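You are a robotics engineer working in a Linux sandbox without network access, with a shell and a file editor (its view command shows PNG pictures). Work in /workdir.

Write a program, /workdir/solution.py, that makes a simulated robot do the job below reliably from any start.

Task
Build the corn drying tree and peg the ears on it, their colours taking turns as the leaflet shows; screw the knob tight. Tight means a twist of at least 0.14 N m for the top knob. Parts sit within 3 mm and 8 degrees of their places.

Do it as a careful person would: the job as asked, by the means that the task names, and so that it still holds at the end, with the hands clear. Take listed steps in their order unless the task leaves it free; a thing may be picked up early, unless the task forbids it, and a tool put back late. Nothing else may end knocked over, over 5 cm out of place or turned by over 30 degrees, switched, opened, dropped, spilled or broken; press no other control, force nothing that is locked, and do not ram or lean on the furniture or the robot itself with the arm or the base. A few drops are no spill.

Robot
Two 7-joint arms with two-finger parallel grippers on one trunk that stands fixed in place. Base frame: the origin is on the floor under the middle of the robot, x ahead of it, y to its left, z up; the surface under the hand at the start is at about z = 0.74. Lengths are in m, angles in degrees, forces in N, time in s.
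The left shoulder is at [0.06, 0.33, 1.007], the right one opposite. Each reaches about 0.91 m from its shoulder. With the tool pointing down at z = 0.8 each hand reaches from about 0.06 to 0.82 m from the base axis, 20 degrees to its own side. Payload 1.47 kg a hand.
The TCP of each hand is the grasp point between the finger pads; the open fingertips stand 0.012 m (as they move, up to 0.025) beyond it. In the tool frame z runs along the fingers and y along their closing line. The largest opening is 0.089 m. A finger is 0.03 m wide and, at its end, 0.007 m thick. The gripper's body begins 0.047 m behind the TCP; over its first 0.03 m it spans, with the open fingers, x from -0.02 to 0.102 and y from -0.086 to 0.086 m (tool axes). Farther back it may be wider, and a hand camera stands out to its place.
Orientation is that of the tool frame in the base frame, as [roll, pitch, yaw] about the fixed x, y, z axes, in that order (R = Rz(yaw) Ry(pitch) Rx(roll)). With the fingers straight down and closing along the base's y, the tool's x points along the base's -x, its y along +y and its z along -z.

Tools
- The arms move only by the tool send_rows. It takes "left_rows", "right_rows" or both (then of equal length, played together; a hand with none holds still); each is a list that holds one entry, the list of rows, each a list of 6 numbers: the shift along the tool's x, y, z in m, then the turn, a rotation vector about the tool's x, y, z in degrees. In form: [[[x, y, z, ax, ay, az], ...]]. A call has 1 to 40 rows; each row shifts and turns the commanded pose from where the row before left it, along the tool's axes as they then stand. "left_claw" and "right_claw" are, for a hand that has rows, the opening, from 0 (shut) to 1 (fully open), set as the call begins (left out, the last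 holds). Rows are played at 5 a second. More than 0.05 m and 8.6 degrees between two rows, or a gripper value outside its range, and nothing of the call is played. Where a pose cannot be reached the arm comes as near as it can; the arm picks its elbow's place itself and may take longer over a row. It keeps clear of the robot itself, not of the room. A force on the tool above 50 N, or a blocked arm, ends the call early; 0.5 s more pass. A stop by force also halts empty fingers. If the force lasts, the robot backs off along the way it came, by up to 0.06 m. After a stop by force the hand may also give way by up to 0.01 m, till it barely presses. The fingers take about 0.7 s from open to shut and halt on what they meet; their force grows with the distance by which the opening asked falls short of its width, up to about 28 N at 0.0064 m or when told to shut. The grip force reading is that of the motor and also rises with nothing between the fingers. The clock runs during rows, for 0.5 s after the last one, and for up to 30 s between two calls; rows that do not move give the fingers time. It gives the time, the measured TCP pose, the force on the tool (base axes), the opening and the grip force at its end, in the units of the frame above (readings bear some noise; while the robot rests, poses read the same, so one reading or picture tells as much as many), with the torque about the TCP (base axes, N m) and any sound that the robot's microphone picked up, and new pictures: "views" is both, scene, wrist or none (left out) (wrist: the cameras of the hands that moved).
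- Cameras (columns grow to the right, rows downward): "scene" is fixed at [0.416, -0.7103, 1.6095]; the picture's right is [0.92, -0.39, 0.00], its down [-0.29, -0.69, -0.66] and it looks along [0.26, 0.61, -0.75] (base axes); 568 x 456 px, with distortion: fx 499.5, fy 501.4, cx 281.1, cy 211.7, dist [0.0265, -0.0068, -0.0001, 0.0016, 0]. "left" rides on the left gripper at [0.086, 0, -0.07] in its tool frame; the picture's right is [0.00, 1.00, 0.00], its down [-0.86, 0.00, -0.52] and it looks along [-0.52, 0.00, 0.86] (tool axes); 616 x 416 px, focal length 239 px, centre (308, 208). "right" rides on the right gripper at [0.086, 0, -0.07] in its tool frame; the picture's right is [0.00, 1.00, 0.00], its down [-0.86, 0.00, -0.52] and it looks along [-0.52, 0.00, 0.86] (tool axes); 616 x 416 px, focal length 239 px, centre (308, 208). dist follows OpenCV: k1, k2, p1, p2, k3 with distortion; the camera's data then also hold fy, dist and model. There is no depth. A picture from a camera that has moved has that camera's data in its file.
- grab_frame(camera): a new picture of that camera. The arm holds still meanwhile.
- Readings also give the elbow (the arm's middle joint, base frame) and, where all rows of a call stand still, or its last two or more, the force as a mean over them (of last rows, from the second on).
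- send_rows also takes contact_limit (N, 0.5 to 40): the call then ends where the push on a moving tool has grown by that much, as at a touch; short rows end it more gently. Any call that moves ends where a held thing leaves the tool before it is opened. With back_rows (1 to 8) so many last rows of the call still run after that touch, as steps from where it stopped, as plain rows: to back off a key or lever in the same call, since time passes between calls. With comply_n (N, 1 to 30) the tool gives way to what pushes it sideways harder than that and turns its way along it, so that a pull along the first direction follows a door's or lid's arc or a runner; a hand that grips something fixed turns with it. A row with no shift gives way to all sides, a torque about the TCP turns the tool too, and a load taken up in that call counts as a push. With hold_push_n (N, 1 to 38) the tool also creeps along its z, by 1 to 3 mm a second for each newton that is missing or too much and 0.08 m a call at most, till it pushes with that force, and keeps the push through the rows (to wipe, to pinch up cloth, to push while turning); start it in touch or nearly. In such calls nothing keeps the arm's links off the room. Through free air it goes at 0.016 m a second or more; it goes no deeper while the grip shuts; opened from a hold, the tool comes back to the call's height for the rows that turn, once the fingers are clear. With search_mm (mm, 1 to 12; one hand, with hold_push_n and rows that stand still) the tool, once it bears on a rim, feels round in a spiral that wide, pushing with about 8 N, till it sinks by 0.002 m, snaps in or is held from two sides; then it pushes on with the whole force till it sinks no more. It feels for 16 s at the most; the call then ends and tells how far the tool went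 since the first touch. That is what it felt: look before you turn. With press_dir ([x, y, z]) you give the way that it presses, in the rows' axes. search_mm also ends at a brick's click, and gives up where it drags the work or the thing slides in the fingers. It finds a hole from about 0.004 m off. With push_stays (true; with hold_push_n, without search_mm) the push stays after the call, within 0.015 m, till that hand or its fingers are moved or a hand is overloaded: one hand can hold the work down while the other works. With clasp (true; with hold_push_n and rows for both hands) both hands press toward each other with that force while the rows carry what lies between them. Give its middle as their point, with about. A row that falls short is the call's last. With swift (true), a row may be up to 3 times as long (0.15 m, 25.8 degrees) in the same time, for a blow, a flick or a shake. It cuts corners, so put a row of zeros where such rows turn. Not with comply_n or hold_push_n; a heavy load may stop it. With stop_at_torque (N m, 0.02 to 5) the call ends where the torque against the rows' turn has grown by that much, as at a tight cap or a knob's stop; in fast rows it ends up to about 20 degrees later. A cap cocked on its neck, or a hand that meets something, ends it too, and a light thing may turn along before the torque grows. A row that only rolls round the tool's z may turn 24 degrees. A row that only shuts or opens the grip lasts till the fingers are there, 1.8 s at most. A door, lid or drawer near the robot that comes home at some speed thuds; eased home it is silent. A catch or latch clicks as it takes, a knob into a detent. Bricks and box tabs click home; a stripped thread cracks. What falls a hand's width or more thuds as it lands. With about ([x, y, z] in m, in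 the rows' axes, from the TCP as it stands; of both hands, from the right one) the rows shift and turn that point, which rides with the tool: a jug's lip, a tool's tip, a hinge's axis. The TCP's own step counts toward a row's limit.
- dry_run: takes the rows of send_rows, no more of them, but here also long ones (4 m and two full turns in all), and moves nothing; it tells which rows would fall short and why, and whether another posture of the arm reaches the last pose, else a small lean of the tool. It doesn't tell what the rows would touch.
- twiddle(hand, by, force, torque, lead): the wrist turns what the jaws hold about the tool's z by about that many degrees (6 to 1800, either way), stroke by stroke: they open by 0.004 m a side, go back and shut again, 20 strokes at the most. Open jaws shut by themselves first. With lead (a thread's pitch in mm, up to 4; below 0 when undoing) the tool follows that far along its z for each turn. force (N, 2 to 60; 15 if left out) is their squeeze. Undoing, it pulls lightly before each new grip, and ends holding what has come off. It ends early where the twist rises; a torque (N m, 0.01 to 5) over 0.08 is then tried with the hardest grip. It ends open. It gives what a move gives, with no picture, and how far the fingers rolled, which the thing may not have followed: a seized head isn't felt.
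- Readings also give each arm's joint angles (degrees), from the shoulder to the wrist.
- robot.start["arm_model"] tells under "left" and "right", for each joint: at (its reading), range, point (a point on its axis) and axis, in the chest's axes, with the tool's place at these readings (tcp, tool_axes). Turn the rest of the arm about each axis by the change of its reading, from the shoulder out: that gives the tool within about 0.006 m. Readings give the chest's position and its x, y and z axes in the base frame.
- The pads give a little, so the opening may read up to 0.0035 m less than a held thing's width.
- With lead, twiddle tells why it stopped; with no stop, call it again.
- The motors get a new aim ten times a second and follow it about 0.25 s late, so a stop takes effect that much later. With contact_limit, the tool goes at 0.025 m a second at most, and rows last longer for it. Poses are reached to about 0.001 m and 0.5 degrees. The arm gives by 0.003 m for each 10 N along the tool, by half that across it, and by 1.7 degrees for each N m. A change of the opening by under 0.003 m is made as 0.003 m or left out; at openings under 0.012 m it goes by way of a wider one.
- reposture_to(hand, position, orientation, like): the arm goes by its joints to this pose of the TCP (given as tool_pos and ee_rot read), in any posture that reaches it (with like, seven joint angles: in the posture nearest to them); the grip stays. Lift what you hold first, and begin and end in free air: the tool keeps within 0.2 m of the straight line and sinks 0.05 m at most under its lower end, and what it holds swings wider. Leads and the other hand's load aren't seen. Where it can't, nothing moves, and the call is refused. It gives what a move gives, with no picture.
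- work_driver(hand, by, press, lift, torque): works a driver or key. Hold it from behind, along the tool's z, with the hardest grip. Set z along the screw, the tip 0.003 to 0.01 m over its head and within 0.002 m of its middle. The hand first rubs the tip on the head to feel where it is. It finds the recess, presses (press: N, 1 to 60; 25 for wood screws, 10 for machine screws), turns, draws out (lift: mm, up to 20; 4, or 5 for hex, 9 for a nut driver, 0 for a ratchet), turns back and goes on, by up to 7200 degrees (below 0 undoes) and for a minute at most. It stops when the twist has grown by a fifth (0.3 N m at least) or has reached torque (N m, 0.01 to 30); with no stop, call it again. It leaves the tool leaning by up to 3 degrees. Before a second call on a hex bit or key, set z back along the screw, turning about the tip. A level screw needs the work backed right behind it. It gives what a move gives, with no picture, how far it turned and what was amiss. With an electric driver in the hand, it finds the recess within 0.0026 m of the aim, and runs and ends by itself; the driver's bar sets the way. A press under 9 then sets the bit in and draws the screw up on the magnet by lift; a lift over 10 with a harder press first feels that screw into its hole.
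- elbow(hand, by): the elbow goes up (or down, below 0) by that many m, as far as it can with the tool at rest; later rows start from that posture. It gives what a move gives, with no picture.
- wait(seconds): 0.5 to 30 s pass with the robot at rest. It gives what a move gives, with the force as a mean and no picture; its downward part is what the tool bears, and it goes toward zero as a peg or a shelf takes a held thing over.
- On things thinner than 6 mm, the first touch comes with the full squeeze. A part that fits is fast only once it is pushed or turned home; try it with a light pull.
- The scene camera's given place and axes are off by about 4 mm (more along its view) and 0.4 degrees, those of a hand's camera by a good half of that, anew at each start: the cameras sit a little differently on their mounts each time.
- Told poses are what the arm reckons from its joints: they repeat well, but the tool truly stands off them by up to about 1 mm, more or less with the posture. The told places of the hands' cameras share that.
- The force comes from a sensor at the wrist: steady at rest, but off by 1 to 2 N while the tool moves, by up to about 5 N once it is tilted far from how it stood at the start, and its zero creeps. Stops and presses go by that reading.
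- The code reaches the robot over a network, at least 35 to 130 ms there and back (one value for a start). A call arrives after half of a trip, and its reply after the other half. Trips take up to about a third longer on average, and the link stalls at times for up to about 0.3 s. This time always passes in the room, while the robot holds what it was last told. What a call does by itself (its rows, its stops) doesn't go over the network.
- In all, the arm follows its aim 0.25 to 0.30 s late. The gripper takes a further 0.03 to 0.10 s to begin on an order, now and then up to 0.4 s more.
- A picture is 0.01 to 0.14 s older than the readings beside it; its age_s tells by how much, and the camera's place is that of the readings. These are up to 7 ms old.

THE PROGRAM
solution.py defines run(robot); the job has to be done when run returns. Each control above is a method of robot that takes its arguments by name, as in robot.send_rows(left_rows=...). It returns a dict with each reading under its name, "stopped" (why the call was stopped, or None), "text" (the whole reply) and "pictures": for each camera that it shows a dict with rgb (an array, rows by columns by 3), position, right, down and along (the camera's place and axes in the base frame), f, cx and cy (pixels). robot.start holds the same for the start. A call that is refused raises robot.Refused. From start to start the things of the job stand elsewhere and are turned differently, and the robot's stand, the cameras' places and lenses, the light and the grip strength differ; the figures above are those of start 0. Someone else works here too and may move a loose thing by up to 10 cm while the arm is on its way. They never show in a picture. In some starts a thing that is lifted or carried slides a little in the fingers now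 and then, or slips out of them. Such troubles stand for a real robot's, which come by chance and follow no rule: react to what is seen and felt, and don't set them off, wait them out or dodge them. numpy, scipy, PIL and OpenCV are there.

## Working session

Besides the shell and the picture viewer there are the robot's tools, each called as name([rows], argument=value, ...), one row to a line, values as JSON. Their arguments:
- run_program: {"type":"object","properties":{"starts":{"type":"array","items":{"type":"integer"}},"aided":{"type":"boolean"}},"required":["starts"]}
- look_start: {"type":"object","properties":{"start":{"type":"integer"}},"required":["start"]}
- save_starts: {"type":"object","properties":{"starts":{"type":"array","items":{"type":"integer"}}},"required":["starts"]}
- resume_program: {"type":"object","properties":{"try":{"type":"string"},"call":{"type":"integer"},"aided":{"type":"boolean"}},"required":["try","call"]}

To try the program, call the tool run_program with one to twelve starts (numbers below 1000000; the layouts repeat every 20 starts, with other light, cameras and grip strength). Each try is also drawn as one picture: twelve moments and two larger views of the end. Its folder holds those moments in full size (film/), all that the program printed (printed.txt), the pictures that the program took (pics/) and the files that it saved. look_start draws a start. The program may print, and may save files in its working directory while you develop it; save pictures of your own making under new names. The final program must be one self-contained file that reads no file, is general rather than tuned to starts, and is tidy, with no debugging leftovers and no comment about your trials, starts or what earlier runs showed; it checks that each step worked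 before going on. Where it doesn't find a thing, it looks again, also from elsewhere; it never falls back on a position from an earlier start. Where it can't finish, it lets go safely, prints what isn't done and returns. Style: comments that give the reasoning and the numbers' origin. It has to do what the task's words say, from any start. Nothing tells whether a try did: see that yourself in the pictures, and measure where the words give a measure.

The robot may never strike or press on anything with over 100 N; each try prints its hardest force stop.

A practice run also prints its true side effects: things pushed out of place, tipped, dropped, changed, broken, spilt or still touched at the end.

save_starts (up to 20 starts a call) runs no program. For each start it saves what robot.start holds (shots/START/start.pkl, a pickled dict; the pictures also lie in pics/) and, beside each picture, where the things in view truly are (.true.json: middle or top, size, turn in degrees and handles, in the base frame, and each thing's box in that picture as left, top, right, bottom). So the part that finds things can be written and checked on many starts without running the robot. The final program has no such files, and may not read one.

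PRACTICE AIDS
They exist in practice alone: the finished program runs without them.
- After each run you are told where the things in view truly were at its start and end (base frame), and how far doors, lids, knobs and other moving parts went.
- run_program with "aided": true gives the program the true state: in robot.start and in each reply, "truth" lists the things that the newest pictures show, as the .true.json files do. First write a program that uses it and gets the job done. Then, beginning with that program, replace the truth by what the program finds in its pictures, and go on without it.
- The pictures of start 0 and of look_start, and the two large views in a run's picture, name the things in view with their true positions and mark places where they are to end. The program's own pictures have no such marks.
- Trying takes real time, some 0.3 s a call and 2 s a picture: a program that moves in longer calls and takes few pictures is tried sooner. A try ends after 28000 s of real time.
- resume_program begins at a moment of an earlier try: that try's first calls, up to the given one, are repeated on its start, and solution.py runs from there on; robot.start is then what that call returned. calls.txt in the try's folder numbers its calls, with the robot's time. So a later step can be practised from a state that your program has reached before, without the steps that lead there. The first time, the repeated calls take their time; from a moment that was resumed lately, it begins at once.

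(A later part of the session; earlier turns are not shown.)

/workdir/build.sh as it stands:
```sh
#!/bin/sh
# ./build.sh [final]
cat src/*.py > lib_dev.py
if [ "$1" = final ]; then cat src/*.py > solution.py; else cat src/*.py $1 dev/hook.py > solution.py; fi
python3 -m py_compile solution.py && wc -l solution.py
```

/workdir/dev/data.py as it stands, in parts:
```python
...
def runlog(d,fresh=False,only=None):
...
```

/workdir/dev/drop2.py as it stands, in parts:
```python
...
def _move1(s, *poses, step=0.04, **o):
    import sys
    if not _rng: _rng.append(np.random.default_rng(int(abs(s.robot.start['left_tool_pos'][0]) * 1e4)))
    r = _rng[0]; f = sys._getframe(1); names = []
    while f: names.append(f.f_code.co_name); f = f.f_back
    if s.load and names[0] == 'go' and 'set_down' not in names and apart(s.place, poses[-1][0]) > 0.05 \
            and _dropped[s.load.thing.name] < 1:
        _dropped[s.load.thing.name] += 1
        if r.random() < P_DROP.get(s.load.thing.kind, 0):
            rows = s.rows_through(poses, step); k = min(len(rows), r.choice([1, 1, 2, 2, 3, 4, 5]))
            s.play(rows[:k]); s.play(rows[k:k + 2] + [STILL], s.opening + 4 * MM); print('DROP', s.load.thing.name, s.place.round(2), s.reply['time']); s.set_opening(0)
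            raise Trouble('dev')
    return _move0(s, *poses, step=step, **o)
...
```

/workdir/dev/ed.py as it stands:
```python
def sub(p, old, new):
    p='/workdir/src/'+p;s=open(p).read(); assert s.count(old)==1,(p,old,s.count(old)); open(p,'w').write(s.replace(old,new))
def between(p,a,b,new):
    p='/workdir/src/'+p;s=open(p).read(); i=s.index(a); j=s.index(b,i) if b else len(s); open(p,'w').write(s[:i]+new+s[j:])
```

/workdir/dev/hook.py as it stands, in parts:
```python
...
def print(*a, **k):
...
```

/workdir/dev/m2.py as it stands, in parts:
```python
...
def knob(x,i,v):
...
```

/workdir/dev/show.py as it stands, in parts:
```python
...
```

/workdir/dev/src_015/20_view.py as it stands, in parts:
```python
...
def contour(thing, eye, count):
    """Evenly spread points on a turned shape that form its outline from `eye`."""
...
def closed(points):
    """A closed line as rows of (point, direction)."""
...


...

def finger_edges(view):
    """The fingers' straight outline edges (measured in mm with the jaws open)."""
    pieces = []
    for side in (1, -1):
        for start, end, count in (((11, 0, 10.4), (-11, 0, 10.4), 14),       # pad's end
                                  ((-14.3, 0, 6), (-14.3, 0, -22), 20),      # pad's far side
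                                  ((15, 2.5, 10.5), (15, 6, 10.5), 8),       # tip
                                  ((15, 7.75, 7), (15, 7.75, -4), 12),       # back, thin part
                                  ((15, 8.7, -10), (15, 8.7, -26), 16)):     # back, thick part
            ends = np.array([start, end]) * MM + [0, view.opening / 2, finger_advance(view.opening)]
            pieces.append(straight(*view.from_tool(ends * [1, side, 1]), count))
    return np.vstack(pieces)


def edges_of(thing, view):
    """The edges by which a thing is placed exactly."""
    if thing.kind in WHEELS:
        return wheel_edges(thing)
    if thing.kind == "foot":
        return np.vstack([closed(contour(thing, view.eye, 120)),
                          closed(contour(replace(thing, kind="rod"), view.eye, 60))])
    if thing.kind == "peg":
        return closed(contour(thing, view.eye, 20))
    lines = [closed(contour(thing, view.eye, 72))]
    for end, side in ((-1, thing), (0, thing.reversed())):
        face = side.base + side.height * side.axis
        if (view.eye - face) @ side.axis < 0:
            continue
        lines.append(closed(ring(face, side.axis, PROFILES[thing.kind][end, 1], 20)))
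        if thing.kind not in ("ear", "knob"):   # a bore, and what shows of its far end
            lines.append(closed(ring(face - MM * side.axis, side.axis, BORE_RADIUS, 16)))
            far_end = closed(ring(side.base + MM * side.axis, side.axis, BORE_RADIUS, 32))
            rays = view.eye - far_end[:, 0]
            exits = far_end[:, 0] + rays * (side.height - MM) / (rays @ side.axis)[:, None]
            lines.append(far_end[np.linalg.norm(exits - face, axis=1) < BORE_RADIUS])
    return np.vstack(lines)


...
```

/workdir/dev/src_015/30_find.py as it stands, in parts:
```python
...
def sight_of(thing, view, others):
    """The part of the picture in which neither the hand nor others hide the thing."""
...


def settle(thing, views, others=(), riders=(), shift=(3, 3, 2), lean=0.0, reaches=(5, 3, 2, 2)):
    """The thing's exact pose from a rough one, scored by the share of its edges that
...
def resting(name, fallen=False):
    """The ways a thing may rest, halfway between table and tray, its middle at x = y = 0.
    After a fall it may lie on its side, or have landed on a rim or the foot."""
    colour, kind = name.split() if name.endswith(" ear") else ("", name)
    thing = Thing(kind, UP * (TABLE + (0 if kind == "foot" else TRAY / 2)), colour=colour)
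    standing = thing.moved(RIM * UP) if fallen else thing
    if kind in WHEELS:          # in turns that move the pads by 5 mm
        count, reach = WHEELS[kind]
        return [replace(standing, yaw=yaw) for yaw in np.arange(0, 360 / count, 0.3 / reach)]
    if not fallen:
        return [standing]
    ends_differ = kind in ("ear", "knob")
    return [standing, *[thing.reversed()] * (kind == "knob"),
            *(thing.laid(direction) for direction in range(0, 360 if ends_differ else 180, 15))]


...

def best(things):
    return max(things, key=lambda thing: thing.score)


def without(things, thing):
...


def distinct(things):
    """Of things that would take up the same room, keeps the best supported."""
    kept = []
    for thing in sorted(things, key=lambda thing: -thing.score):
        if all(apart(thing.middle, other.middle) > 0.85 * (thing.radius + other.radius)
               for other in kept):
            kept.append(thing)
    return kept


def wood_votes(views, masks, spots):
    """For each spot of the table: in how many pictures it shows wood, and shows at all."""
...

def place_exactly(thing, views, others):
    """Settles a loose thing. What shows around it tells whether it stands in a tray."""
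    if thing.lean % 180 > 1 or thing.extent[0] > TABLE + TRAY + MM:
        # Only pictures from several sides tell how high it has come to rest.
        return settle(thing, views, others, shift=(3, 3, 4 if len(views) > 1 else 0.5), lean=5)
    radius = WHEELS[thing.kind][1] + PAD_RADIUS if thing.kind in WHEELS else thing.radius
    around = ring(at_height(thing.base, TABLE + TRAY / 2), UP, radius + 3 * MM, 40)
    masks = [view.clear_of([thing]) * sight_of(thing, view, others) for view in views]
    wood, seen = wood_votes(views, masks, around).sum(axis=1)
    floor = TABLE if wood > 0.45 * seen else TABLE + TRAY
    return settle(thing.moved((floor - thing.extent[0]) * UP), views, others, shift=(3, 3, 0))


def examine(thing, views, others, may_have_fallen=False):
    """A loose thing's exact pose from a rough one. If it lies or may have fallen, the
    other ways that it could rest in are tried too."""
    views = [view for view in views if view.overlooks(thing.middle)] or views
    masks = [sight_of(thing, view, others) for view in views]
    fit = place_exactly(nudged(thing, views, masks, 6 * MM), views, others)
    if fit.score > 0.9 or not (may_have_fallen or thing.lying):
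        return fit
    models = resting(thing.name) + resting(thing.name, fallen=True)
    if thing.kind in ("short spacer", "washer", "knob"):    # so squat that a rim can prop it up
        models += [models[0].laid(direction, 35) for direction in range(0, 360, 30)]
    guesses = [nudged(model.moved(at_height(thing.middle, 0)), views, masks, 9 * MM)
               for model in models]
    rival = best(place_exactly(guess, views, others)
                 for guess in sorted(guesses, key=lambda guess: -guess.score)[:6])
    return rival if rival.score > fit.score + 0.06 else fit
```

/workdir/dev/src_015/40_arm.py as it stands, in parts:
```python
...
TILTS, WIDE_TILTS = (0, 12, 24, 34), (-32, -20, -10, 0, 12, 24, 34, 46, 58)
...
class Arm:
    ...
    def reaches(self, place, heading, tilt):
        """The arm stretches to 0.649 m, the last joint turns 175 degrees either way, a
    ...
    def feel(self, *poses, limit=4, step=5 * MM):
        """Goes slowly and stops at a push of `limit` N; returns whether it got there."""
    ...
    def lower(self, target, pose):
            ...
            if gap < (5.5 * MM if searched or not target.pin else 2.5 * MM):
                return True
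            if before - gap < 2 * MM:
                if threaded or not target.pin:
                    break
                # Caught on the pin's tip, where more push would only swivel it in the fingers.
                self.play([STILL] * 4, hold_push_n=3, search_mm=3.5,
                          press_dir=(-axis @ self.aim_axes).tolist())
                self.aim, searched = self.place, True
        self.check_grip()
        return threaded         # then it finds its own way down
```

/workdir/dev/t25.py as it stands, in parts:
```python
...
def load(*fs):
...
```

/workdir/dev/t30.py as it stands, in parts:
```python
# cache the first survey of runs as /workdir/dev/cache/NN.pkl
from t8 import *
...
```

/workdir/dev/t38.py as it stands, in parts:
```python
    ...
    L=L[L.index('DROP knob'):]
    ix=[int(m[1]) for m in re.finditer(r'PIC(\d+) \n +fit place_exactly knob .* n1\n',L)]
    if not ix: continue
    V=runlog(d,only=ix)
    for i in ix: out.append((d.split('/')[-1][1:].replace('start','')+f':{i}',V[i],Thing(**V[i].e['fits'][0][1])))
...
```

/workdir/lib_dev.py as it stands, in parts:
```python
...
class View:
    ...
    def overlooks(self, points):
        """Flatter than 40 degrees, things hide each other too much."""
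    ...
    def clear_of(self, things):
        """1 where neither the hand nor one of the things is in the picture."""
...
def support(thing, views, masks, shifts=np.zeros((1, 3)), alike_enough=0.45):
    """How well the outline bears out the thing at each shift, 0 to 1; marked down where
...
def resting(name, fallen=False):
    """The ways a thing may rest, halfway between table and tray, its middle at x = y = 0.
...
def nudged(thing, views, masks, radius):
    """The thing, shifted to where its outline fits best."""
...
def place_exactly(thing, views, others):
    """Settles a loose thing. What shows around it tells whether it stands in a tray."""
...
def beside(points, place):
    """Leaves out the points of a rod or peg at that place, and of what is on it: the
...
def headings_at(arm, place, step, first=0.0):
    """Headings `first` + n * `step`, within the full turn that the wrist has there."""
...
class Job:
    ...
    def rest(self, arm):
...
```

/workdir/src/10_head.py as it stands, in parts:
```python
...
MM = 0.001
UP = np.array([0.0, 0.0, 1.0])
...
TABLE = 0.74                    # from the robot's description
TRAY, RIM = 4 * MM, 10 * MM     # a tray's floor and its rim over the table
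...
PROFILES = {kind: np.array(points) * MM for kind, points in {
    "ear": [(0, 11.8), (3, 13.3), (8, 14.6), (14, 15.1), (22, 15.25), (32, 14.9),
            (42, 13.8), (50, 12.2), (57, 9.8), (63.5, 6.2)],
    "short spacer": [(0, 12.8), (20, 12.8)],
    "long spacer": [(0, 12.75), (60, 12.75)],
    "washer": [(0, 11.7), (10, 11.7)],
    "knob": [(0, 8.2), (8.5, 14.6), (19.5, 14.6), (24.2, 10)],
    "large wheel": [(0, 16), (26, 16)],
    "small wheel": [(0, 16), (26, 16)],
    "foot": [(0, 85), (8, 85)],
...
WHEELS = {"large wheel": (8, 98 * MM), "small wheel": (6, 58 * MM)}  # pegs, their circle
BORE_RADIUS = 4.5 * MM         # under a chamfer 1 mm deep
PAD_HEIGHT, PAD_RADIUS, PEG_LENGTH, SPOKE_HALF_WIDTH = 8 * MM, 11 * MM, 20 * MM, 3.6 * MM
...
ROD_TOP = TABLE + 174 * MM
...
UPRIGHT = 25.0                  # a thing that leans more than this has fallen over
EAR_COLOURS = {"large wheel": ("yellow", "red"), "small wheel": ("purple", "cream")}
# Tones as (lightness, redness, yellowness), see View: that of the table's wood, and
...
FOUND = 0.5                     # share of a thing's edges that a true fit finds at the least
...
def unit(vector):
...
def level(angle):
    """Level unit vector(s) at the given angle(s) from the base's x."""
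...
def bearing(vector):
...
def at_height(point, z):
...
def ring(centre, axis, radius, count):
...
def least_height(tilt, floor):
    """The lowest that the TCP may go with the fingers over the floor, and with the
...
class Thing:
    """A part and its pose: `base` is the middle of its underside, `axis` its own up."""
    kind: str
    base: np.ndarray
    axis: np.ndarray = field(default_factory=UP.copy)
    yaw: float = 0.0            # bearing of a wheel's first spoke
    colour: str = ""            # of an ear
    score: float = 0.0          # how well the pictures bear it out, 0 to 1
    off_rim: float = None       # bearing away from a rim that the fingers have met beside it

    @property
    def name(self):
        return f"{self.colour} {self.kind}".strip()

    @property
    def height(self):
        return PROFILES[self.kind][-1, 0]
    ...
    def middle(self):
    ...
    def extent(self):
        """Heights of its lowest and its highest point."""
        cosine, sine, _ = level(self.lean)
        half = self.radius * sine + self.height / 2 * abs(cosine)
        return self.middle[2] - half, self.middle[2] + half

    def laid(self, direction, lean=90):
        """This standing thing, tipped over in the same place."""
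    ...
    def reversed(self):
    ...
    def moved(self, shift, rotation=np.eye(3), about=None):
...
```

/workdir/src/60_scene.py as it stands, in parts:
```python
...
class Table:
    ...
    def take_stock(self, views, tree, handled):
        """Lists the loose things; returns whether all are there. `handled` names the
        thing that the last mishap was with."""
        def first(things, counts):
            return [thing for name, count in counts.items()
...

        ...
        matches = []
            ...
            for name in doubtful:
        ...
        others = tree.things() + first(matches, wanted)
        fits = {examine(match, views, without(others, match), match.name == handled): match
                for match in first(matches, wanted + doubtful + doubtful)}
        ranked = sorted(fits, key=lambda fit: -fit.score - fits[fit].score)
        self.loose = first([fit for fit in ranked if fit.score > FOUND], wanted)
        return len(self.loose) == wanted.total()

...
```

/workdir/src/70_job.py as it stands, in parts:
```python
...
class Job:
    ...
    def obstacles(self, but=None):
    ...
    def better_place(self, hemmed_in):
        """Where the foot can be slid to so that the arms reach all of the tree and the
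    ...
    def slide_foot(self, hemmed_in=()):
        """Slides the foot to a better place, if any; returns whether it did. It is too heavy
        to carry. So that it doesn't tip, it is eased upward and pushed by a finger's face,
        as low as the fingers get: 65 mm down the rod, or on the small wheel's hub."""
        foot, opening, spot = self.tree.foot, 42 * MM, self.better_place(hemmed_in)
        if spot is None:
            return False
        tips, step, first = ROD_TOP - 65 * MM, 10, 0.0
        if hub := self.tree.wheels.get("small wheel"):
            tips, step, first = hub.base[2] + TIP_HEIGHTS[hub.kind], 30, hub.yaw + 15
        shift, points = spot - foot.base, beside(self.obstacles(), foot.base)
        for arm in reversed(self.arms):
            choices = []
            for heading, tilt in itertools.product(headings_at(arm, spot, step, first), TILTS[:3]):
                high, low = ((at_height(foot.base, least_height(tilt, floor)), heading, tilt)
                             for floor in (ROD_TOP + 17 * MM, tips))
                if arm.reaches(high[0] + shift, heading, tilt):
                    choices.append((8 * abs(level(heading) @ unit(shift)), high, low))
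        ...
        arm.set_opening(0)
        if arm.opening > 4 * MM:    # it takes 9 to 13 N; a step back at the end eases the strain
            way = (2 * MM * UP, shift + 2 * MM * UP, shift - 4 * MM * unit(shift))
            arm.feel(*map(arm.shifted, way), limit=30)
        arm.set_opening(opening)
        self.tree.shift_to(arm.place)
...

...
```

View /workdir/v/k.png

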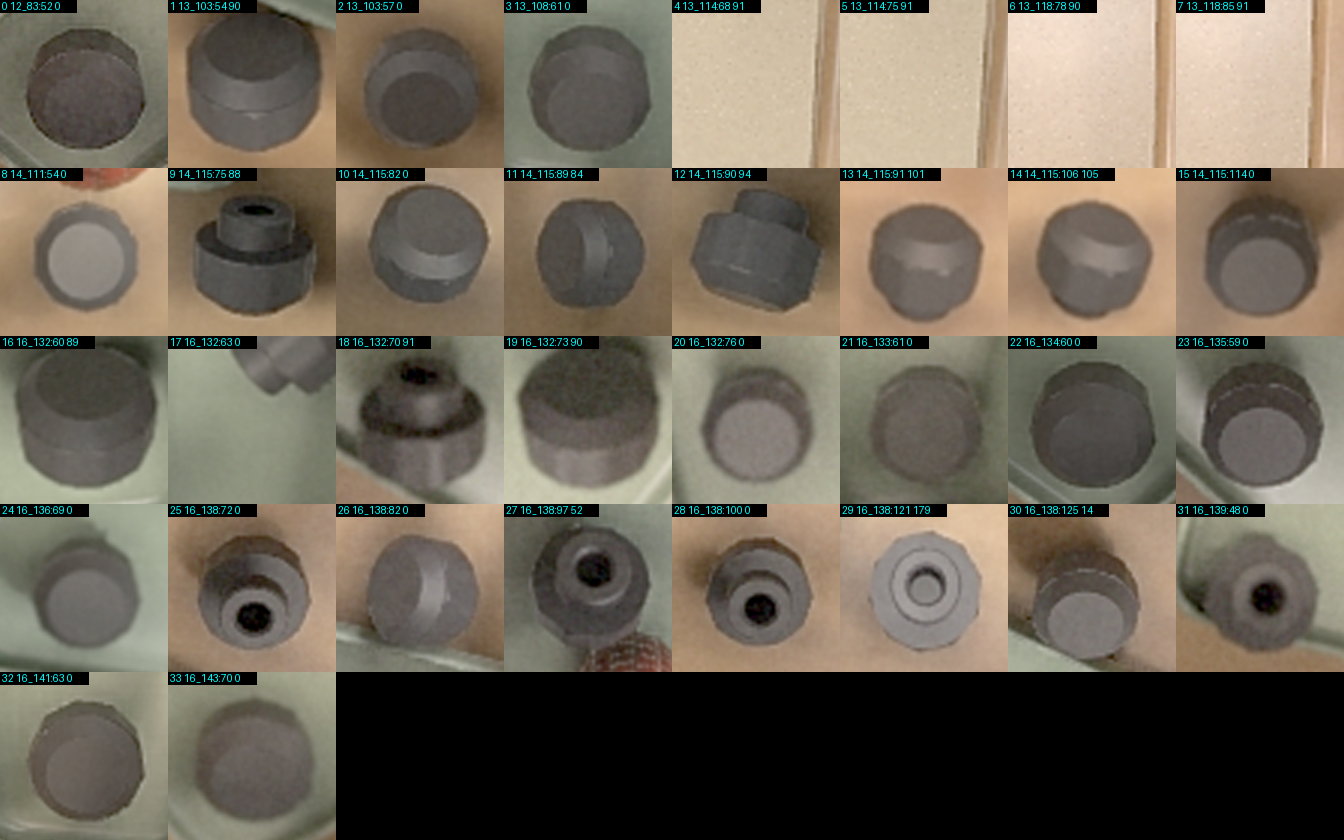

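```bash
cd /workdir && cat > /tmp/e.py <<'E'
import sys;sys.path.insert(0,'/workdir/dev')
from ed import *
sub('10_head.py','''    "large wheel": [(0, 16), (26, 16)],
''','''    "knob's neck": [(0, 8.2), (8.5, 8.2)],
    "knob's head": [(8.5, 14.6), (19.5, 14.6), (24.2, 10)],
    "large wheel": [(0, 16), (26, 16)],
''')
sub('20_view.py','''def finger_edges(view):''','''def knob_edges(knob, eye):
    """Its outline is nearly a ball's: the top face, or else the neck, tells how it lies."""
    lines = [contour(replace(knob, kind="knob's head"), eye, 60)]
    eye_height = (eye - knob.base) @ knob.axis
    if eye_height > knob.height:
        lines.append(ring(knob.reversed().base, knob.axis, PROFILES["knob"][-1, 1], 30))
    else:
        lines.append(contour(replace(knob, kind="knob's neck"), eye, 24))
    if eye_height < 0:
        lines.append(ring(knob.base, knob.axis, BORE_RADIUS, 24))
    return np.vstack([closed(line) for line in lines])


def finger_edges(view):''')
sub('20_view.py','''    if thing.kind == "peg":
''','''    if thing.kind == "knob":
        return knob_edges(thing, view.eye)
    if thing.kind == "peg":
''')
sub('20_view.py','''        if thing.kind not in ("ear", "knob"):   # a bore''','''        if thing.kind != "ear":     # a bore''')
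E
python3 /tmp/e.py; cd dev; cat > t39.py <<'E'
from t25 import *
K=pickle.load(open('cache/knobs.pkl','rb'));TR='ULUU----ULLLLLLUL-LLUUUUUILIIIUIUU'
for i,(n,v,t) in enumerate(K):
    if TR[i]=='-': continue
    k=resting('knob')[0];M={'U':[k],'I':[k.reversed()],'L':[k.laid(d) for d in range(0,360,15)],'P35':[k.laid(d,35) for d in range(0,360,30)],'P55':[k.laid(d,53) for d in range(0,360,20)],'P150':[k.laid(d,150) for d in range(0,360,30)]};o=[]
    for c,ms in M.items():
        G=sorted([nudged(m.moved(at_height(t.middle,0)),[v],[v.clear],9*MM) for m in ms],key=lambda g:-g.score)[:2]
        F=[place_exactly(g,[v],[]) for g in G];S=[support(f,[v],[v.clear],alike_enough=0)[0] for f in F];b=int(np.argmax([f.score+s for f,s in zip(F,S)]))
        o.append(f'{c}:{F[b].score*100:.0f}/{S[b]*100:.0f}')
    print(i,TR[i],*o)
E
python3 t39.py
```

```text
0 U U:86/78 I:85/58 L:79/63 P35:76/73 P55:82/71 P150:72/59
1 L U:64/76 I:38/59 L:80/83 P35:50/69 P55:66/69 P150:45/59
2 U U:90/84 I:67/64 L:61/71 P35:70/70 P55:78/70 P150:61/61
3 U U:84/79 I:64/59 L:66/61 P35:79/73 P55:79/74 P150:61/61
8 U U:100/93 I:56/67 L:56/60 P35:59/71 P55:60/69 P150:47/63
9 L U:54/57 I:59/49 L:86/73 P35:71/71 P55:57/74 P150:59/56
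10 L U:66/67 I:56/57 L:74/64 P35:71/76 P55:72/84 P150:62/63
11 L U:69/65 I:59/50 L:58/56 P35:67/79 P55:80/82 P150:56/64
12 L U:41/49 I:42/41 L:73/62 P35:64/60 P55:78/76 P150:48/55
13 L U:50/72 I:58/62 L:50/54 P35:52/77 P55:72/76 P150:52/65
14 L U:64/70 I:57/61 L:48/51 P35:51/76 P55:72/78 P150:55/66
15 U U:89/89 I:62/66 L:63/69 P35:60/70 P55:74/67 P150:56/62
16 L U:52/65 I:46/46 L:92/75 P35:63/71 P55:60/65 P150:44/52
18 L U:66/50 I:46/46 L:74/61 P35:66/58 P55:66/63 P150:55/46
19 L U:68/65 I:52/46 L:86/65 P35:63/68 P55:68/68 P150:55/49
20 U U:96/88 I:65/65 L:66/63 P35:77/70 P55:81/70 P150:59/61
21 U U:90/65 I:63/47 L:57/48 P35:72/60 P55:71/60 P150:62/49
22 U U:81/79 I:60/58 L:71/63 P35:71/74 P55:78/74 P150:55/61
23 U U:96/88 I:61/65 L:73/57 P35:77/70 P55:79/68 P150:62/61
24 U U:87/85 I:61/63 L:61/59 P35:79/71 P55:73/69 P150:65/63
25 I U:82/76 I:89/82 L:70/63 P35:63/70 P55:71/65 P150:56/57
26 L U:68/58 I:58/47 L:68/51 P35:78/69 P55:86/70 P150:66/52
27 I U:63/53 I:60/48 L:66/59 P35:68/63 P55:71/70 P150:78/74
28 I U:78/76 I:92/84 L:67/68 P35:61/69 P55:73/65 P150:56/61
29 I U:58/76 I:82/84 L:56/55 P35:41/59 P55:61/62 P150:46/60
30 U U:86/76 I:54/56 L:62/46 P35:72/58 P55:74/56 P150:57/47
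31 I U:56/59 I:60/52 L:60/59 P35:61/59 P55:61/55 P150:87/69
32 U U:88/78 I:64/58 L:63/63 P35:77/75 P55:82/73 P150:64/64
33 U U:79/76 I:67/58 L:70/61 P35:73/71 P55:76/71 P150:61/58
```

```bash
cd /workdir && cat > /tmp/e.py <<'E'
import sys;sys.path.insert(0,'/workdir/dev')
from ed import *
between('70_job.py','''        """Slides the foot to a better place''','''                if arm.reaches(high[0] + shift''','''        """Slides the foot to a better place, if any; returns whether it did. It is too heavy
        to carry. Eased upward and pushed by a finger's face as far down its rod as the hand
        gets, it doesn't tip. Any higher it does, so the small wheel must not be on yet."""
        foot, opening, spot = self.tree.foot, 40 * MM, self.better_place(hemmed_in)
        if spot is None or "small wheel" in self.tree.wheels:
            return False
        shift, points = spot - foot.base, beside(self.obstacles(), foot.base)
        for arm in reversed(self.arms):
            choices = []
            for heading, tilt in itertools.product(headings_at(arm, spot, 10), TILTS[:3]):
                high, low = ((at_height(foot.base, least_height(tilt, floor)), heading, tilt)
                             for floor in (ROD_TOP + 17 * MM, ROD_TOP - 65 * MM))
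''')
sub('70_job.py','''        if arm.opening > 4 * MM:    # it takes 9 to 13 N; a step back at the end eases the strain
            way = (2 * MM * UP, shift + 2 * MM * UP, shift - 4 * MM * unit(shift))
            arm.feel(*map(arm.shifted, way), limit=30)
''','''        if arm.opening > 4 * MM:    # sliding takes about 9 N
            arm.feel(*map(arm.shifted, (2 * MM * UP, shift + 2 * MM * UP, shift)), limit=30)
''')
sub('10_head.py','''        cosine, sine, _ = level(self.lean)
        half = self.radius * sine + self.height / 2 * abs(cosine)
        return self.middle[2] - half, self.middle[2] + half
''','''        heights, spans = PROFILES[self.kind].T * level(self.lean)[:2, None]
        return self.base[2] + min(heights - spans), self.base[2] + max(heights + spans)
''')
sub('10_head.py','''    off_rim: float''','''    upset: bool = False         # it may have fallen, and come to rest any way up
    off_rim: float''')
sub('30_find.py','''    ends_differ = kind in ("ear", "knob")
    return [standing, *[thing.reversed()] * (kind == "knob"),
            *(thing.laid(direction) for direction in range(0, 360 if ends_differ else 180, 15))]
''','''    directions = range(0, 360 if kind in ("ear", "knob") else 180, 15)
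    poses = [standing, *(thing.laid(direction) for direction in directions)]
    if kind == "knob":          # upside down, or on the edges of its neck and its head
        poses += [thing.reversed(), *(thing.laid(direction, 53) for direction in directions[::2])]
    return poses
''')
between('30_find.py','def examine(',None,'''def examine(thing, views, others):
    """A loose thing's exact pose from a rough one. If it lies or may have fallen, the
    other ways that it could rest in are tried too."""
    def merit(fit):
        return fit.score + support(fit, views, masks, alike_enough=0)[0]

    views = [view for view in views if view.overlooks(thing.middle)] or views
    masks = [sight_of(thing, view, others) for view in views]
    fit = place_exactly(nudged(thing, views, masks, 6 * MM), views, others)
    if not (thing.upset or thing.lying):
        return fit
    models = resting(thing.name) + resting(thing.name, fallen=True)
    if thing.kind in ("short spacer", "washer", "knob"):    # so squat that a rim can prop it up
        models += [models[0].laid(direction, lean) for direction in range(0, 360, 30)
                   for lean in ((35, 150) if thing.kind == "knob" else (35,))]
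    guesses = [nudged(model.moved(at_height(thing.middle, 0)), views, masks, 9 * MM)
               for model in models]
    rival = max((place_exactly(guess, views, others) for guess in ranked(guesses)[:8]), key=merit)
    return replace(rival, upset=thing.upset) if merit(rival) > merit(fit) + 0.08 else fit


''')
sub('30_find.py','''def best(things):
    return max(things, key=lambda thing: thing.score)
''','''def ranked(things):
    return sorted(things, key=lambda thing: -thing.score)


def best(things):
    return ranked(things)[0]
''')
sub('30_find.py','''    for thing in sorted(things, key=lambda thing: -thing.score):
''','''    for thing in ranked(things):
''')
sub('60_scene.py','''        fits = {examine(match, views, without(others, match), match.name == handled): match
                for match in first(matches, wanted + doubtful + doubtful)}
        ranked = sorted(fits, key=lambda fit: -fit.score - fits[fit].score)
        self.loose = first([fit for fit in ranked if fit.score > FOUND], wanted)
''','''        merits = {}
        for match in first(matches, wanted + doubtful + doubtful):      # with some to spare
            match.upset = match.name == handled
            fit = examine(match, views, without(others, match))
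            if fit.score > FOUND:
                merits[fit] = fit.score + match.score
        self.loose = first(sorted(merits, key=merits.get, reverse=True), wanted)
''')
sub('40_arm.py','''                self.aim, searched = self.place, True
''','''                self.aim, searched = self.place, True
                if np.linalg.norm(np.cross(self.place - place, axis)) > 6 * MM:
                    break       # it has strayed, or sunk beside the pin
''')
E
python3 /tmp/e.py; ./build.sh final; cd dev; cat t27.py; cat > t40.py <<'E'
from t25 import *
K=pickle.load(open('cache/knobs.pkl','rb'));TR='ULUU----ULPPPPPUL-LLUUUUUIPiIIUiUU';o=[]
for i,(n,v,t) in enumerate(K):
    if TR[i]=='-': continue
    k=replace(resting('knob')[0].moved(at_height(t.middle,0)),upset=True);f=examine(k,[v],[]);g=examine(replace(t,upset=True),[v],[])
    o.append(f'{i}{TR[i]}:{f.lean:.0f}/{g.lean:.0f} s{f.score:.2f}')
print(*o,sep=' | ')
E
python3 t40.py
```

```text
1738 solution.py
# offline: redo each loose-thing fit (survey and close look) of a run with examine(); print those that change or are weak
from data import *
for d in sys.argv[1:]:
    log=pickle.load(open(f'/workdir/runs/{d}/log.pkl','rb'));stock=[];n=0;t0=time.time()
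    import re
    L=open(f'/workdir/runs/{d}/trace.txt').read().split('\n');who=[l.split()[1] for l in L if l.startswith('      fit')]
    for i,e in enumerate(log):
        wide=e['opening']>.088
        F=[(Thing(**a),Thing(**b)) for a,b in e['fits'] if b['kind']!='foot' and a['base'][2]<.765]
        if wide:
            g=[k for k in range(i,1,-1) if all(log[m]['opening']>.088 for m in range(k,i+1))][:12]
            F=[f for f in F if abs(f[0].base[2]-.757)>1e-4]
            if len(F)>3: stock=[b for _,b in F]
        else:
            g=[i];F=[f for f in F if 'go/' in e['who'] and e['opening']>2*f[1].radius+.005]
        if not F: continue
        V=[v for v in runlog(d,only=g) if v]
        for a,b in F:
            if b.kind=='ear' and wide and i>8 and b.score>.75: continue
            others=[o for o in stock if apart(o.middle,b.middle)>.02];r=examine(a,V,others);n+=1
            ang=np.degrees(np.arccos(min(1,r.axis@b.axis)))
            if ang>5 or np.linalg.norm(r.middle-b.middle)>.002 or r.score<.6: print(d[-2:],i,'W' if wide else 'C',b.name,f'{b.score:.2f} lean{b.lean:.0f} dir{bearing(b.axis):.0f} -> {r.score:.2f} lean{r.lean:.0f} dir{bearing(r.axis):.0f}',r.middle,'' if wide else borne_out(r,V,others),flush=True)
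            if not wide: stock=others
    print(d,n,round(time.time()-t0))
0U:0/0 s0.86 | 1L:90/90 s0.80 | 2U:0/0 s0.90 | 3U:0/0 s0.84 | 8U:0/0 s1.00 | 9L:24/92 s0.76 | 10P:51/51 s0.90 | 11P:50/50 s0.92 | 12P:51/51 s0.89 | 13P:52/52 s0.81 | 14P:52/52 s0.84 | 15U:0/0 s0.89 | 16L:89/89 s0.92 | 18L:90/90 s0.74 | 19L:89/90 s0.86 | 20U:0/0 s0.96 | 21U:0/0 s0.92 | 22U:0/0 s0.81 | 23U:0/0 s0.96 | 24U:0/0 s0.87 | 25I:180/180 s0.89 | 26P:50/50 s0.81 | 27i:49/54 s0.82 | 28I:180/180 s0.92 | 29I:180/180 s0.82 | 30U:0/0 s0.86 | 31i:158/158 s0.89 | 32U:0/0 s0.88 | 33U:0/0 s0.79
```

```bash
cd /workdir/dev && cat > t41.py <<'E'
# offline: redo each close look with upset=True; print where the pose differs from the one the run went on with
from data import *
import re
for d in sys.argv[1:]:
    L=open(d+'/trace.txt').read();n=0
    ix=[int(m[1]) for m in re.finditer(r'PIC(\d+) \n +fit place_exactly .* n1\n',L)];V=runlog(d,only=ix)
    for i in ix:
        F=[Thing(**b) for a,b in V[i].e['fits']];b=F[0]
        if len(F)>1 and best(F[1:]).score>b.score+.06: b=best(F[1:])
        if b.score<.5: continue
        r=examine(replace(F[0],upset=True),[V[i]],[]);n+=1;c=r.axis@b.axis
        ang=np.degrees(np.arccos(min(1,c if b.kind in('ear','knob') else abs(c))))
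        if ang>7 or np.linalg.norm(r.middle-b.middle)>.003: print(d[-3:],i,b.name,f'{b.score:.2f} lean{b.lean:.0f} dir{bearing(b.axis):.0f} -> {r.score:.2f} lean{r.lean:.0f} dir{bearing(r.axis):.0f}',((r.middle-b.middle)*1000).round(),flush=True)
E
(timeout 570 python3 t41.py ../runs/016* ../runs/014* > /tmp/a 2>&1 & timeout 570 python3 t41.py ../runs/015* > /tmp/b 2>&1; wait); cat /tmp/a; echo; cat /tmp/b
```

```text
132 43 washer 0.68 lean0 dir0 -> 0.87 lean25 dir86 [0. 0. 4.]
132 50 washer 0.68 lean0 dir0 -> 0.94 lean26 dir-8 [ 0. -0.  3.]
133 43 washer 0.80 lean0 dir0 -> 0.94 lean26 dir-18 [ 1. -0.  4.]
133 51 washer 0.72 lean0 dir0 -> 0.95 lean26 dir-10 [ 0. -0.  4.]
136 44 washer 0.68 lean0 dir0 -> 0.94 lean25 dir-27 [ 0. -0.  3.]
136 51 washer 0.67 lean0 dir0 -> 0.94 lean25 dir-11 [0. 0. 3.]
136 59 washer 0.69 lean0 dir0 -> 0.90 lean25 dir-3 [ 0. -0.  3.]
138 72 knob 0.87 lean0 dir0 -> 0.89 lean180 dir0 [-2. -1.  0.]
138 82 knob 0.75 lean0 dir0 -> 0.81 lean50 dir-10 [-1. -1.  4.]
138 100 knob 0.87 lean0 dir0 -> 0.92 lean180 dir0 [-1. -1.  0.]
138 125 knob 0.50 lean14 dir65 -> 0.86 lean0 dir0 [-10.  -5. -12.]
139 48 knob 0.62 lean0 dir0 -> 0.89 lean158 dir163 [-2. -0.  1.]
141 30 washer 0.72 lean0 dir0 -> 0.87 lean25 dir63 [0. 0. 4.]
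141 37 washer 0.72 lean89 dir2 -> 0.62 lean27 dir-174 [-2. -0.  0.]
141 39 washer 0.69 lean90 dir10 -> 0.68 lean38 dir-180 [ 0. -0. -1.]
141 41 washer 0.75 lean0 dir0 -> 0.71 lean26 dir173 [-6. -1.  4.]
141 43 washer 0.69 lean0 dir-46 -> 0.98 lean29 dir-167 [ 0. -0.  4.]
141 53 washer 0.91 lean0 dir0 -> 0.97 lean24 dir-23 [ 2. -0.  8.]
143 48 washer 0.65 lean0 dir0 -> 0.86 lean31 dir-47 [ 0. -1.  3.]
111 68 cream ear 0.86 lean0 dir0 -> 0.74 lean0 dir0 [-1.  1. -4.]
115 89 knob 0.89 lean103 dir14 -> 0.92 lean50 dir-6 [-0.  0. -1.]
115 90 knob 0.61 lean96 dir-178 -> 0.89 lean51 dir-7 [-1.  0. -1.]
115 91 knob 0.66 lean101 dir179 -> 0.81 lean52 dir-6 [-3.  0. -1.]
115 106 knob 0.74 lean97 dir-17 -> 0.84 lean52 dir-35 [-0.  1. -1.]
118 74 cream ear 0.79 lean0 dir0 -> 0.85 lean3 dir-25 [ 4. -3. 12.]
118 80 cream ear 0.67 lean0 dir0 -> 0.92 lean1 dir52 [2. 1. 8.]

120 61 cream ear 0.80 lean0 dir0 -> 0.96 lean2 dir-24 [ 3. -2.  8.]
120 67 cream ear 0.73 lean0 dir0 -> 0.98 lean1 dir32 [1. 1. 8.]
121 46 washer 0.66 lean0 dir0 -> 0.87 lean25 dir59 [0. 0. 4.]
122 67 cream ear 0.65 lean0 dir0 -> 0.99 lean2 dir-46 [ 2. -2.  8.]
126 51 washer 0.64 lean0 dir0 -> 0.77 lean30 dir-36 [ 0. -1.  3.]
126 74 cream ear 0.88 lean0 dir0 -> 0.96 lean2 dir-35 [ 2. -2.  8.]
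127 67 cream ear 0.80 lean0 dir0 -> 0.91 lean3 dir39 [3. 3. 8.]
129 67 cream ear 0.74 lean0 dir0 -> 0.88 lean2 dir-69 [ 1. -2.  8.]
```

```bash
cd /workdir/dev && python3 show.py k 6 3 36 016_132:43.0,50.0 016_133:43.0 016_136:44.0 015_121:46.0 015_126:51.0 016_141:37.0,39.0,43.0 015_120:61.0,67.0 015_122:67.0; grep -A1 "PIC67 \|PIC61 " ../runs/015_start12[02]/trace.txt | cut -c1-150
```

```text
../runs/015_start120/trace.txt:627.0 l pick/travel/go/move [631.9 295.7 847.6] h-25 t12 w39.9 F[-0.1 -0.2  0.6] Tz0.02 q[2, 21, 0, 114, 8, 34, -29] e[
../runs/015_start120/trace.txt-      fit place_exactly cream ear [634.3 295.  744. ] d[-0.3  0.2  0. ] ax[0. 0.] yaw0.0 s0.80 n1
--
../runs/015_start120/trace.txt:672.2 l pick/travel/go/move [657.2 151.9 848.9] h25 t24 w39.9 F[ 0.4 -0.2  0.4] Tz0.04 q[38, 29, -20, 107, -16, 29, 60]
../runs/015_start120/trace.txt-      fit place_exactly cream ear [660.4 153.2 744. ] d[1.  0.2 0. ] ax[0. 0.] yaw0.0 s0.73 n1
--
../runs/015_start122/trace.txt:624.8 l pick/travel/go/move [399.  296.7 844.8] h-5 t0 w40.5 F[-0.4 -0.9 -0.3] Tz0.01 q[3, -13, 3, 153, 1, 40, 0] e[4, 
../runs/015_start122/trace.txt-      fit place_exactly cream ear [399.5 297.  744. ] d[-0.   0.6  0. ] ax[0. 0.] yaw0.0 s0.88 n1
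--
../runs/015_start122/trace.txt:668.1 l pick/travel/go/move [543.2 132.6 848.5] h-45 t12 w40.5 F[-0.2 -0.4 -0.2] Tz0.02 q[6, 13, 15, 126, 3, 30, -26] e
../runs/015_start122/trace.txt-      fit place_exactly cream ear [543.8 130.3 744. ] d[ 0.7 -0.4  0. ] ax[0. 0.] yaw0.0 s0.65 n1
```

View /workdir/v/k.png

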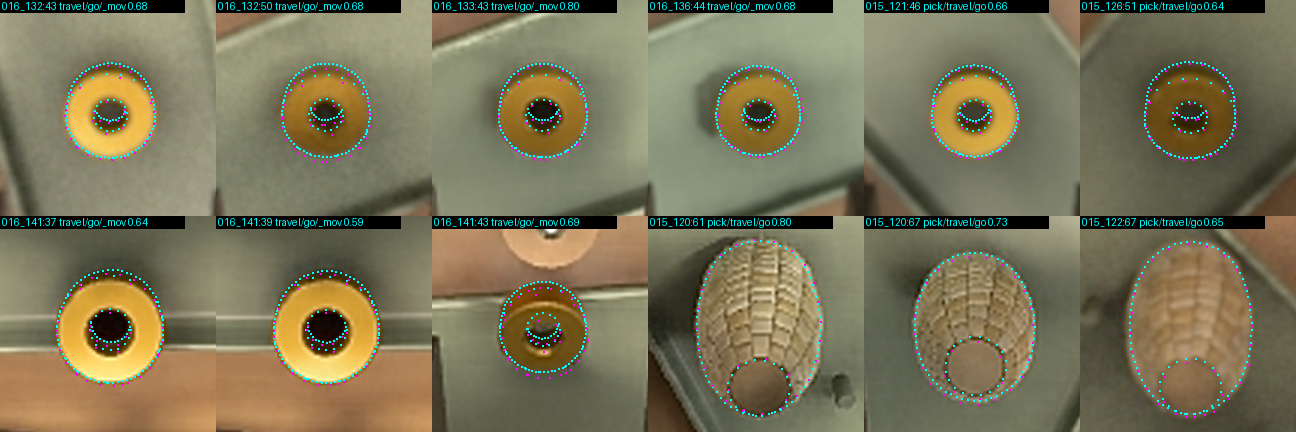

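```bash
cd /workdir && cat > /tmp/e.py <<'E'
import sys;sys.path.insert(0,'/workdir/dev')
from ed import *
between('30_find.py','def place_exactly(','def examine(','''def wood_around(thing, views, others, margin):
    """The share of bare wood in what shows round the thing."""
    radius = WHEELS[thing.kind][1] + PAD_RADIUS if thing.kind in WHEELS else thing.radius
    around = ring(at_height(thing.middle, TABLE + TRAY / 2), UP, radius + margin, 40)
    masks = [view.clear_of([thing]) * sight_of(thing, view, others) for view in views]
    wood, seen = wood_votes(views, masks, around).sum(axis=1)
    return wood / max(seen, 1)


def place_exactly(thing, views, others):
    """Settles a loose thing. What shows around it tells whether it stands in a tray."""
    if thing.lean % 180 > 1 or thing.extent[0] > TABLE + TRAY + MM:
        # Only pictures from several sides tell how high it has come to rest.
        return settle(thing, views, others, shift=(3, 3, 4 if len(views) > 1 else 0.5), lean=5)
    floor = TABLE if wood_around(thing, views, others, 3 * MM) > 0.45 else TABLE + TRAY
    return settle(thing.moved((floor - thing.extent[0]) * UP), views, others, shift=(3, 3, 0))


''')
sub('30_find.py','''    if thing.kind in ("short spacer", "washer", "knob"):    # so squat that a rim can prop it up
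        models += [models[0].laid(direction, lean) for direction in range(0, 360, 30)
                   for lean in ((35, 150) if thing.kind == "knob" else (35,))]
''','''    if 0.08 < wood_around(fit, views, others, 5 * MM) < 0.92:   # a rim can prop squat things up
        leans = {"short spacer": [35], "washer": [35], "knob": [35, 150]}.get(thing.kind, [])
        models += [models[0].laid(direction, lean) for lean in leans for direction in range(0, 360, 30)]
''')
E
python3 /tmp/e.py; cd dev; python3 t40.py; sed -i 's/if b.score<.5: continue/if b.score<.5 or b.kind not in ("washer","short spacer"): continue/' t41.py;(timeout 570 python3 t41.py ../runs/016* ../runs/014* > /tmp/a 2>&1 & timeout 570 python3 t41.py ../runs/015* ../runs/012* ../runs/013* > /tmp/b 2>&1; wait); cat /tmp/a; echo; cat /tmp/b
```

```text
0U:0/0 s0.86 | 1L:90/90 s0.80 | 2U:0/0 s0.90 | 3U:0/0 s0.84 | 8U:0/0 s1.00 | 9L:24/92 s0.76 | 10P:51/51 s0.90 | 11P:50/50 s0.92 | 12P:51/51 s0.89 | 13P:52/52 s0.81 | 14P:52/52 s0.84 | 15U:0/0 s0.89 | 16L:89/89 s0.92 | 18L:90/90 s0.74 | 19L:89/90 s0.86 | 20U:0/0 s0.96 | 21U:0/0 s0.92 | 22U:0/0 s0.81 | 23U:0/0 s0.96 | 24U:0/0 s0.87 | 25I:180/180 s0.89 | 26P:51/51 s0.84 | 27i:53/54 s0.80 | 28I:180/180 s0.92 | 29I:180/180 s0.82 | 30U:0/0 s0.86 | 31i:0/0 s0.56 | 32U:0/0 s0.88 | 33U:0/0 s0.79
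132 43 washer 0.68 lean0 dir0 -> 0.74 lean19 dir85 [0. 2. 8.]
133 43 washer 0.80 lean0 dir0 -> 0.87 lean15 dir-14 [ 3. -1.  8.]
136 44 washer 0.68 lean0 dir0 -> 0.80 lean16 dir-15 [ 2. -1.  8.]
136 59 washer 0.69 lean0 dir0 -> 0.78 lean17 dir-9 [ 2. -0.  8.]
141 30 washer 0.72 lean0 dir0 -> 0.76 lean16 dir74 [1. 2. 8.]
141 37 washer 0.72 lean89 dir2 -> 0.62 lean27 dir-174 [-2. -0.  0.]
141 38 washer 0.98 lean28 dir-177 -> 0.95 lean25 dir-178 [-2. -0.  3.]
141 39 washer 0.69 lean90 dir10 -> 0.58 lean28 dir-172 [-1. -0. -0.]
141 40 washer 0.98 lean31 dir-173 -> 0.98 lean25 dir-174 [-2. -0.  3.]
141 43 washer 0.69 lean0 dir-46 -> 0.98 lean29 dir-167 [ 0. -0.  4.]

t82 44 washer 0.56 lean0 dir0 -> 0.73 lean92 dir97 [ 4. -0.  9.]
t88 21 short spacer 0.50 lean101 dir-59 -> 0.93 lean35 dir-6 [2. 1. 2.]
t88 34 short spacer 0.63 lean93 dir-64 -> 0.92 lean35 dir-11 [2. 0. 1.]
```

```bash
cd /workdir && cat > /tmp/e.py <<'E'
import sys;sys.path.insert(0,'/workdir/dev')
from ed import *
between('30_find.py','''    models = resting(thing.name) + resting(thing.name, fallen=True)
''','''    guesses = [nudged''','''    upright, fallen = resting(thing.name), resting(thing.name, fallen=True)
    fallen += [upright[0].laid(direction, lean)
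               for lean in PROPPED.get(thing.kind, []) for direction in range(0, 360, 30)]
    if thing.kind == "washer" and not 0.08 < wood_around(fit, views, others, 5 * MM) < 0.92:
        # Its side is as dark as its shadow, so it may look propped up where no rim is.
        fallen = [model for model in fallen if model.lean > 80]
''')
sub('30_find.py','''               for model in models]
    rival''','''               for model in upright + fallen]
    rival''')
sub('10_head.py','''EAR_COLOURS =''','''PROPPED = {"short spacer": [35], "washer": [35], "knob": [35, 150]}     # leans against a rim
EAR_COLOURS =''')
E
python3 /tmp/e.py; cd dev; python3 t40.py | tr '|' '\n' | grep -i "i:" | tr '\n' ' '; timeout 570 python3 t41.py ../runs/016*; cat t8.py; ls cache
```

```text
 25I:180/180 s0.89   27i:49/54 s0.82   28I:180/180 s0.92   29I:180/180 s0.82   31i:158/158 s0.89  141 37 washer 0.72 lean89 dir2 -> 0.62 lean27 dir-174 [-2. -0.  0.]
141 38 washer 0.98 lean28 dir-177 -> 0.77 lean105 dir-0 [ 0. -0.  0.]
141 39 washer 0.69 lean90 dir10 -> 0.58 lean28 dir-172 [-1. -0. -0.]
141 40 washer 0.98 lean31 dir-173 -> 0.82 lean107 dir10 [-0.  0. -0.]
141 43 washer 0.69 lean0 dir-46 -> 0.98 lean29 dir-167 [ 0. -0.  4.]
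from data import *
class R:
    Refused=KeyError
def job(d,first=2,n=6):
    st=int(d.split('start')[1]);V=[v for v in runlog(d,only=range(first,first+n)) if v]
    r=R();r.start=pickle.load(open(f'/workdir/shots/{st%20}/start.pkl','rb'));j=Job(r);calls=[]
    j.look_around=lambda h:(calls.append(h),V if h==0 else [])[1]
    t0=time.time();j.survey(STEPS[0],0);print(d,'rounds',len(calls),j.tree.foot.base,len(j.table.loose),round(time.time()-t0,1),'s; area',j.table.spots.min(0)[:2],j.table.spots.max(0)[:2],'min',min((round(t.score,2),t.name) for t in j.table.loose))
    return j
if __name__=='__main__':
  for d in sys.argv[1:]:
    j=job(d);t0=time.time();s=j.better_place(());print('  better',s,round(time.time()-t0,1))
    if s is not None:j.tree.shift_to(s)
    t0=time.time()
    for step in STEPS:
        tg=j.tree.target(step);p=j.plan([g for t in j.table.loose if t.name==tg.seat.name for g in j.grips(t,TILTS)],tg)
        if p:
            a,t,hi,lo=p;L=Load(t,lo[0],tool_axes(*lo[1:]));put=placing(a,L,tg,j.obstacles(t));j.table.loose.remove(t)
            print(f' {tg.seat.name[:3]} {a.side[0]} h{lo[1]:.0f} t{lo[2]}>h{put[2][1]:.0f} c{put[0]:.1f}'+'',end=' |')
        else: print('  NONE',step,end=' |')
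        if tg.seat.kind in WHEELS:j.tree.wheels[tg.seat.kind]=tg.seat
        j.tree.done.append(step)
    print(round(time.time()-t0))
    k=j.tree.target(('knob',None)).seat;print('  knob reach',[bool(easiest(a,[(0,*g) for g in grasps(a,k,0)],opening_for(k),np.zeros((0,3)))) for a in j.arms],round(apart(k.base,j.arms[1].shoulder),3))
00.pkl
01.pkl
02.pkl
03.pkl
04.pkl
05.pkl
06.pkl
07.pkl
08.pkl
09.pkl
10.pkl
11.pkl
12.pkl
13.pkl
14.pkl
15.pkl
16.pkl
17.pkl
18.pkl
19.pkl
knobs.pkl
```

```bash
cd /workdir && sed -i "s/P_DROP = {.*/P_DROP = {'short spacer': .4, 'long spacer': .2, 'washer': .8, 'knob': 1}/; s/r.choice(\[1, 1, 2, 2, 3, 4, 5\])/r.choice([2, 3, 3, 4])/" dev/drop2.py && ./build.sh dev/drop2.py
```

```text
1808 solution.py
```

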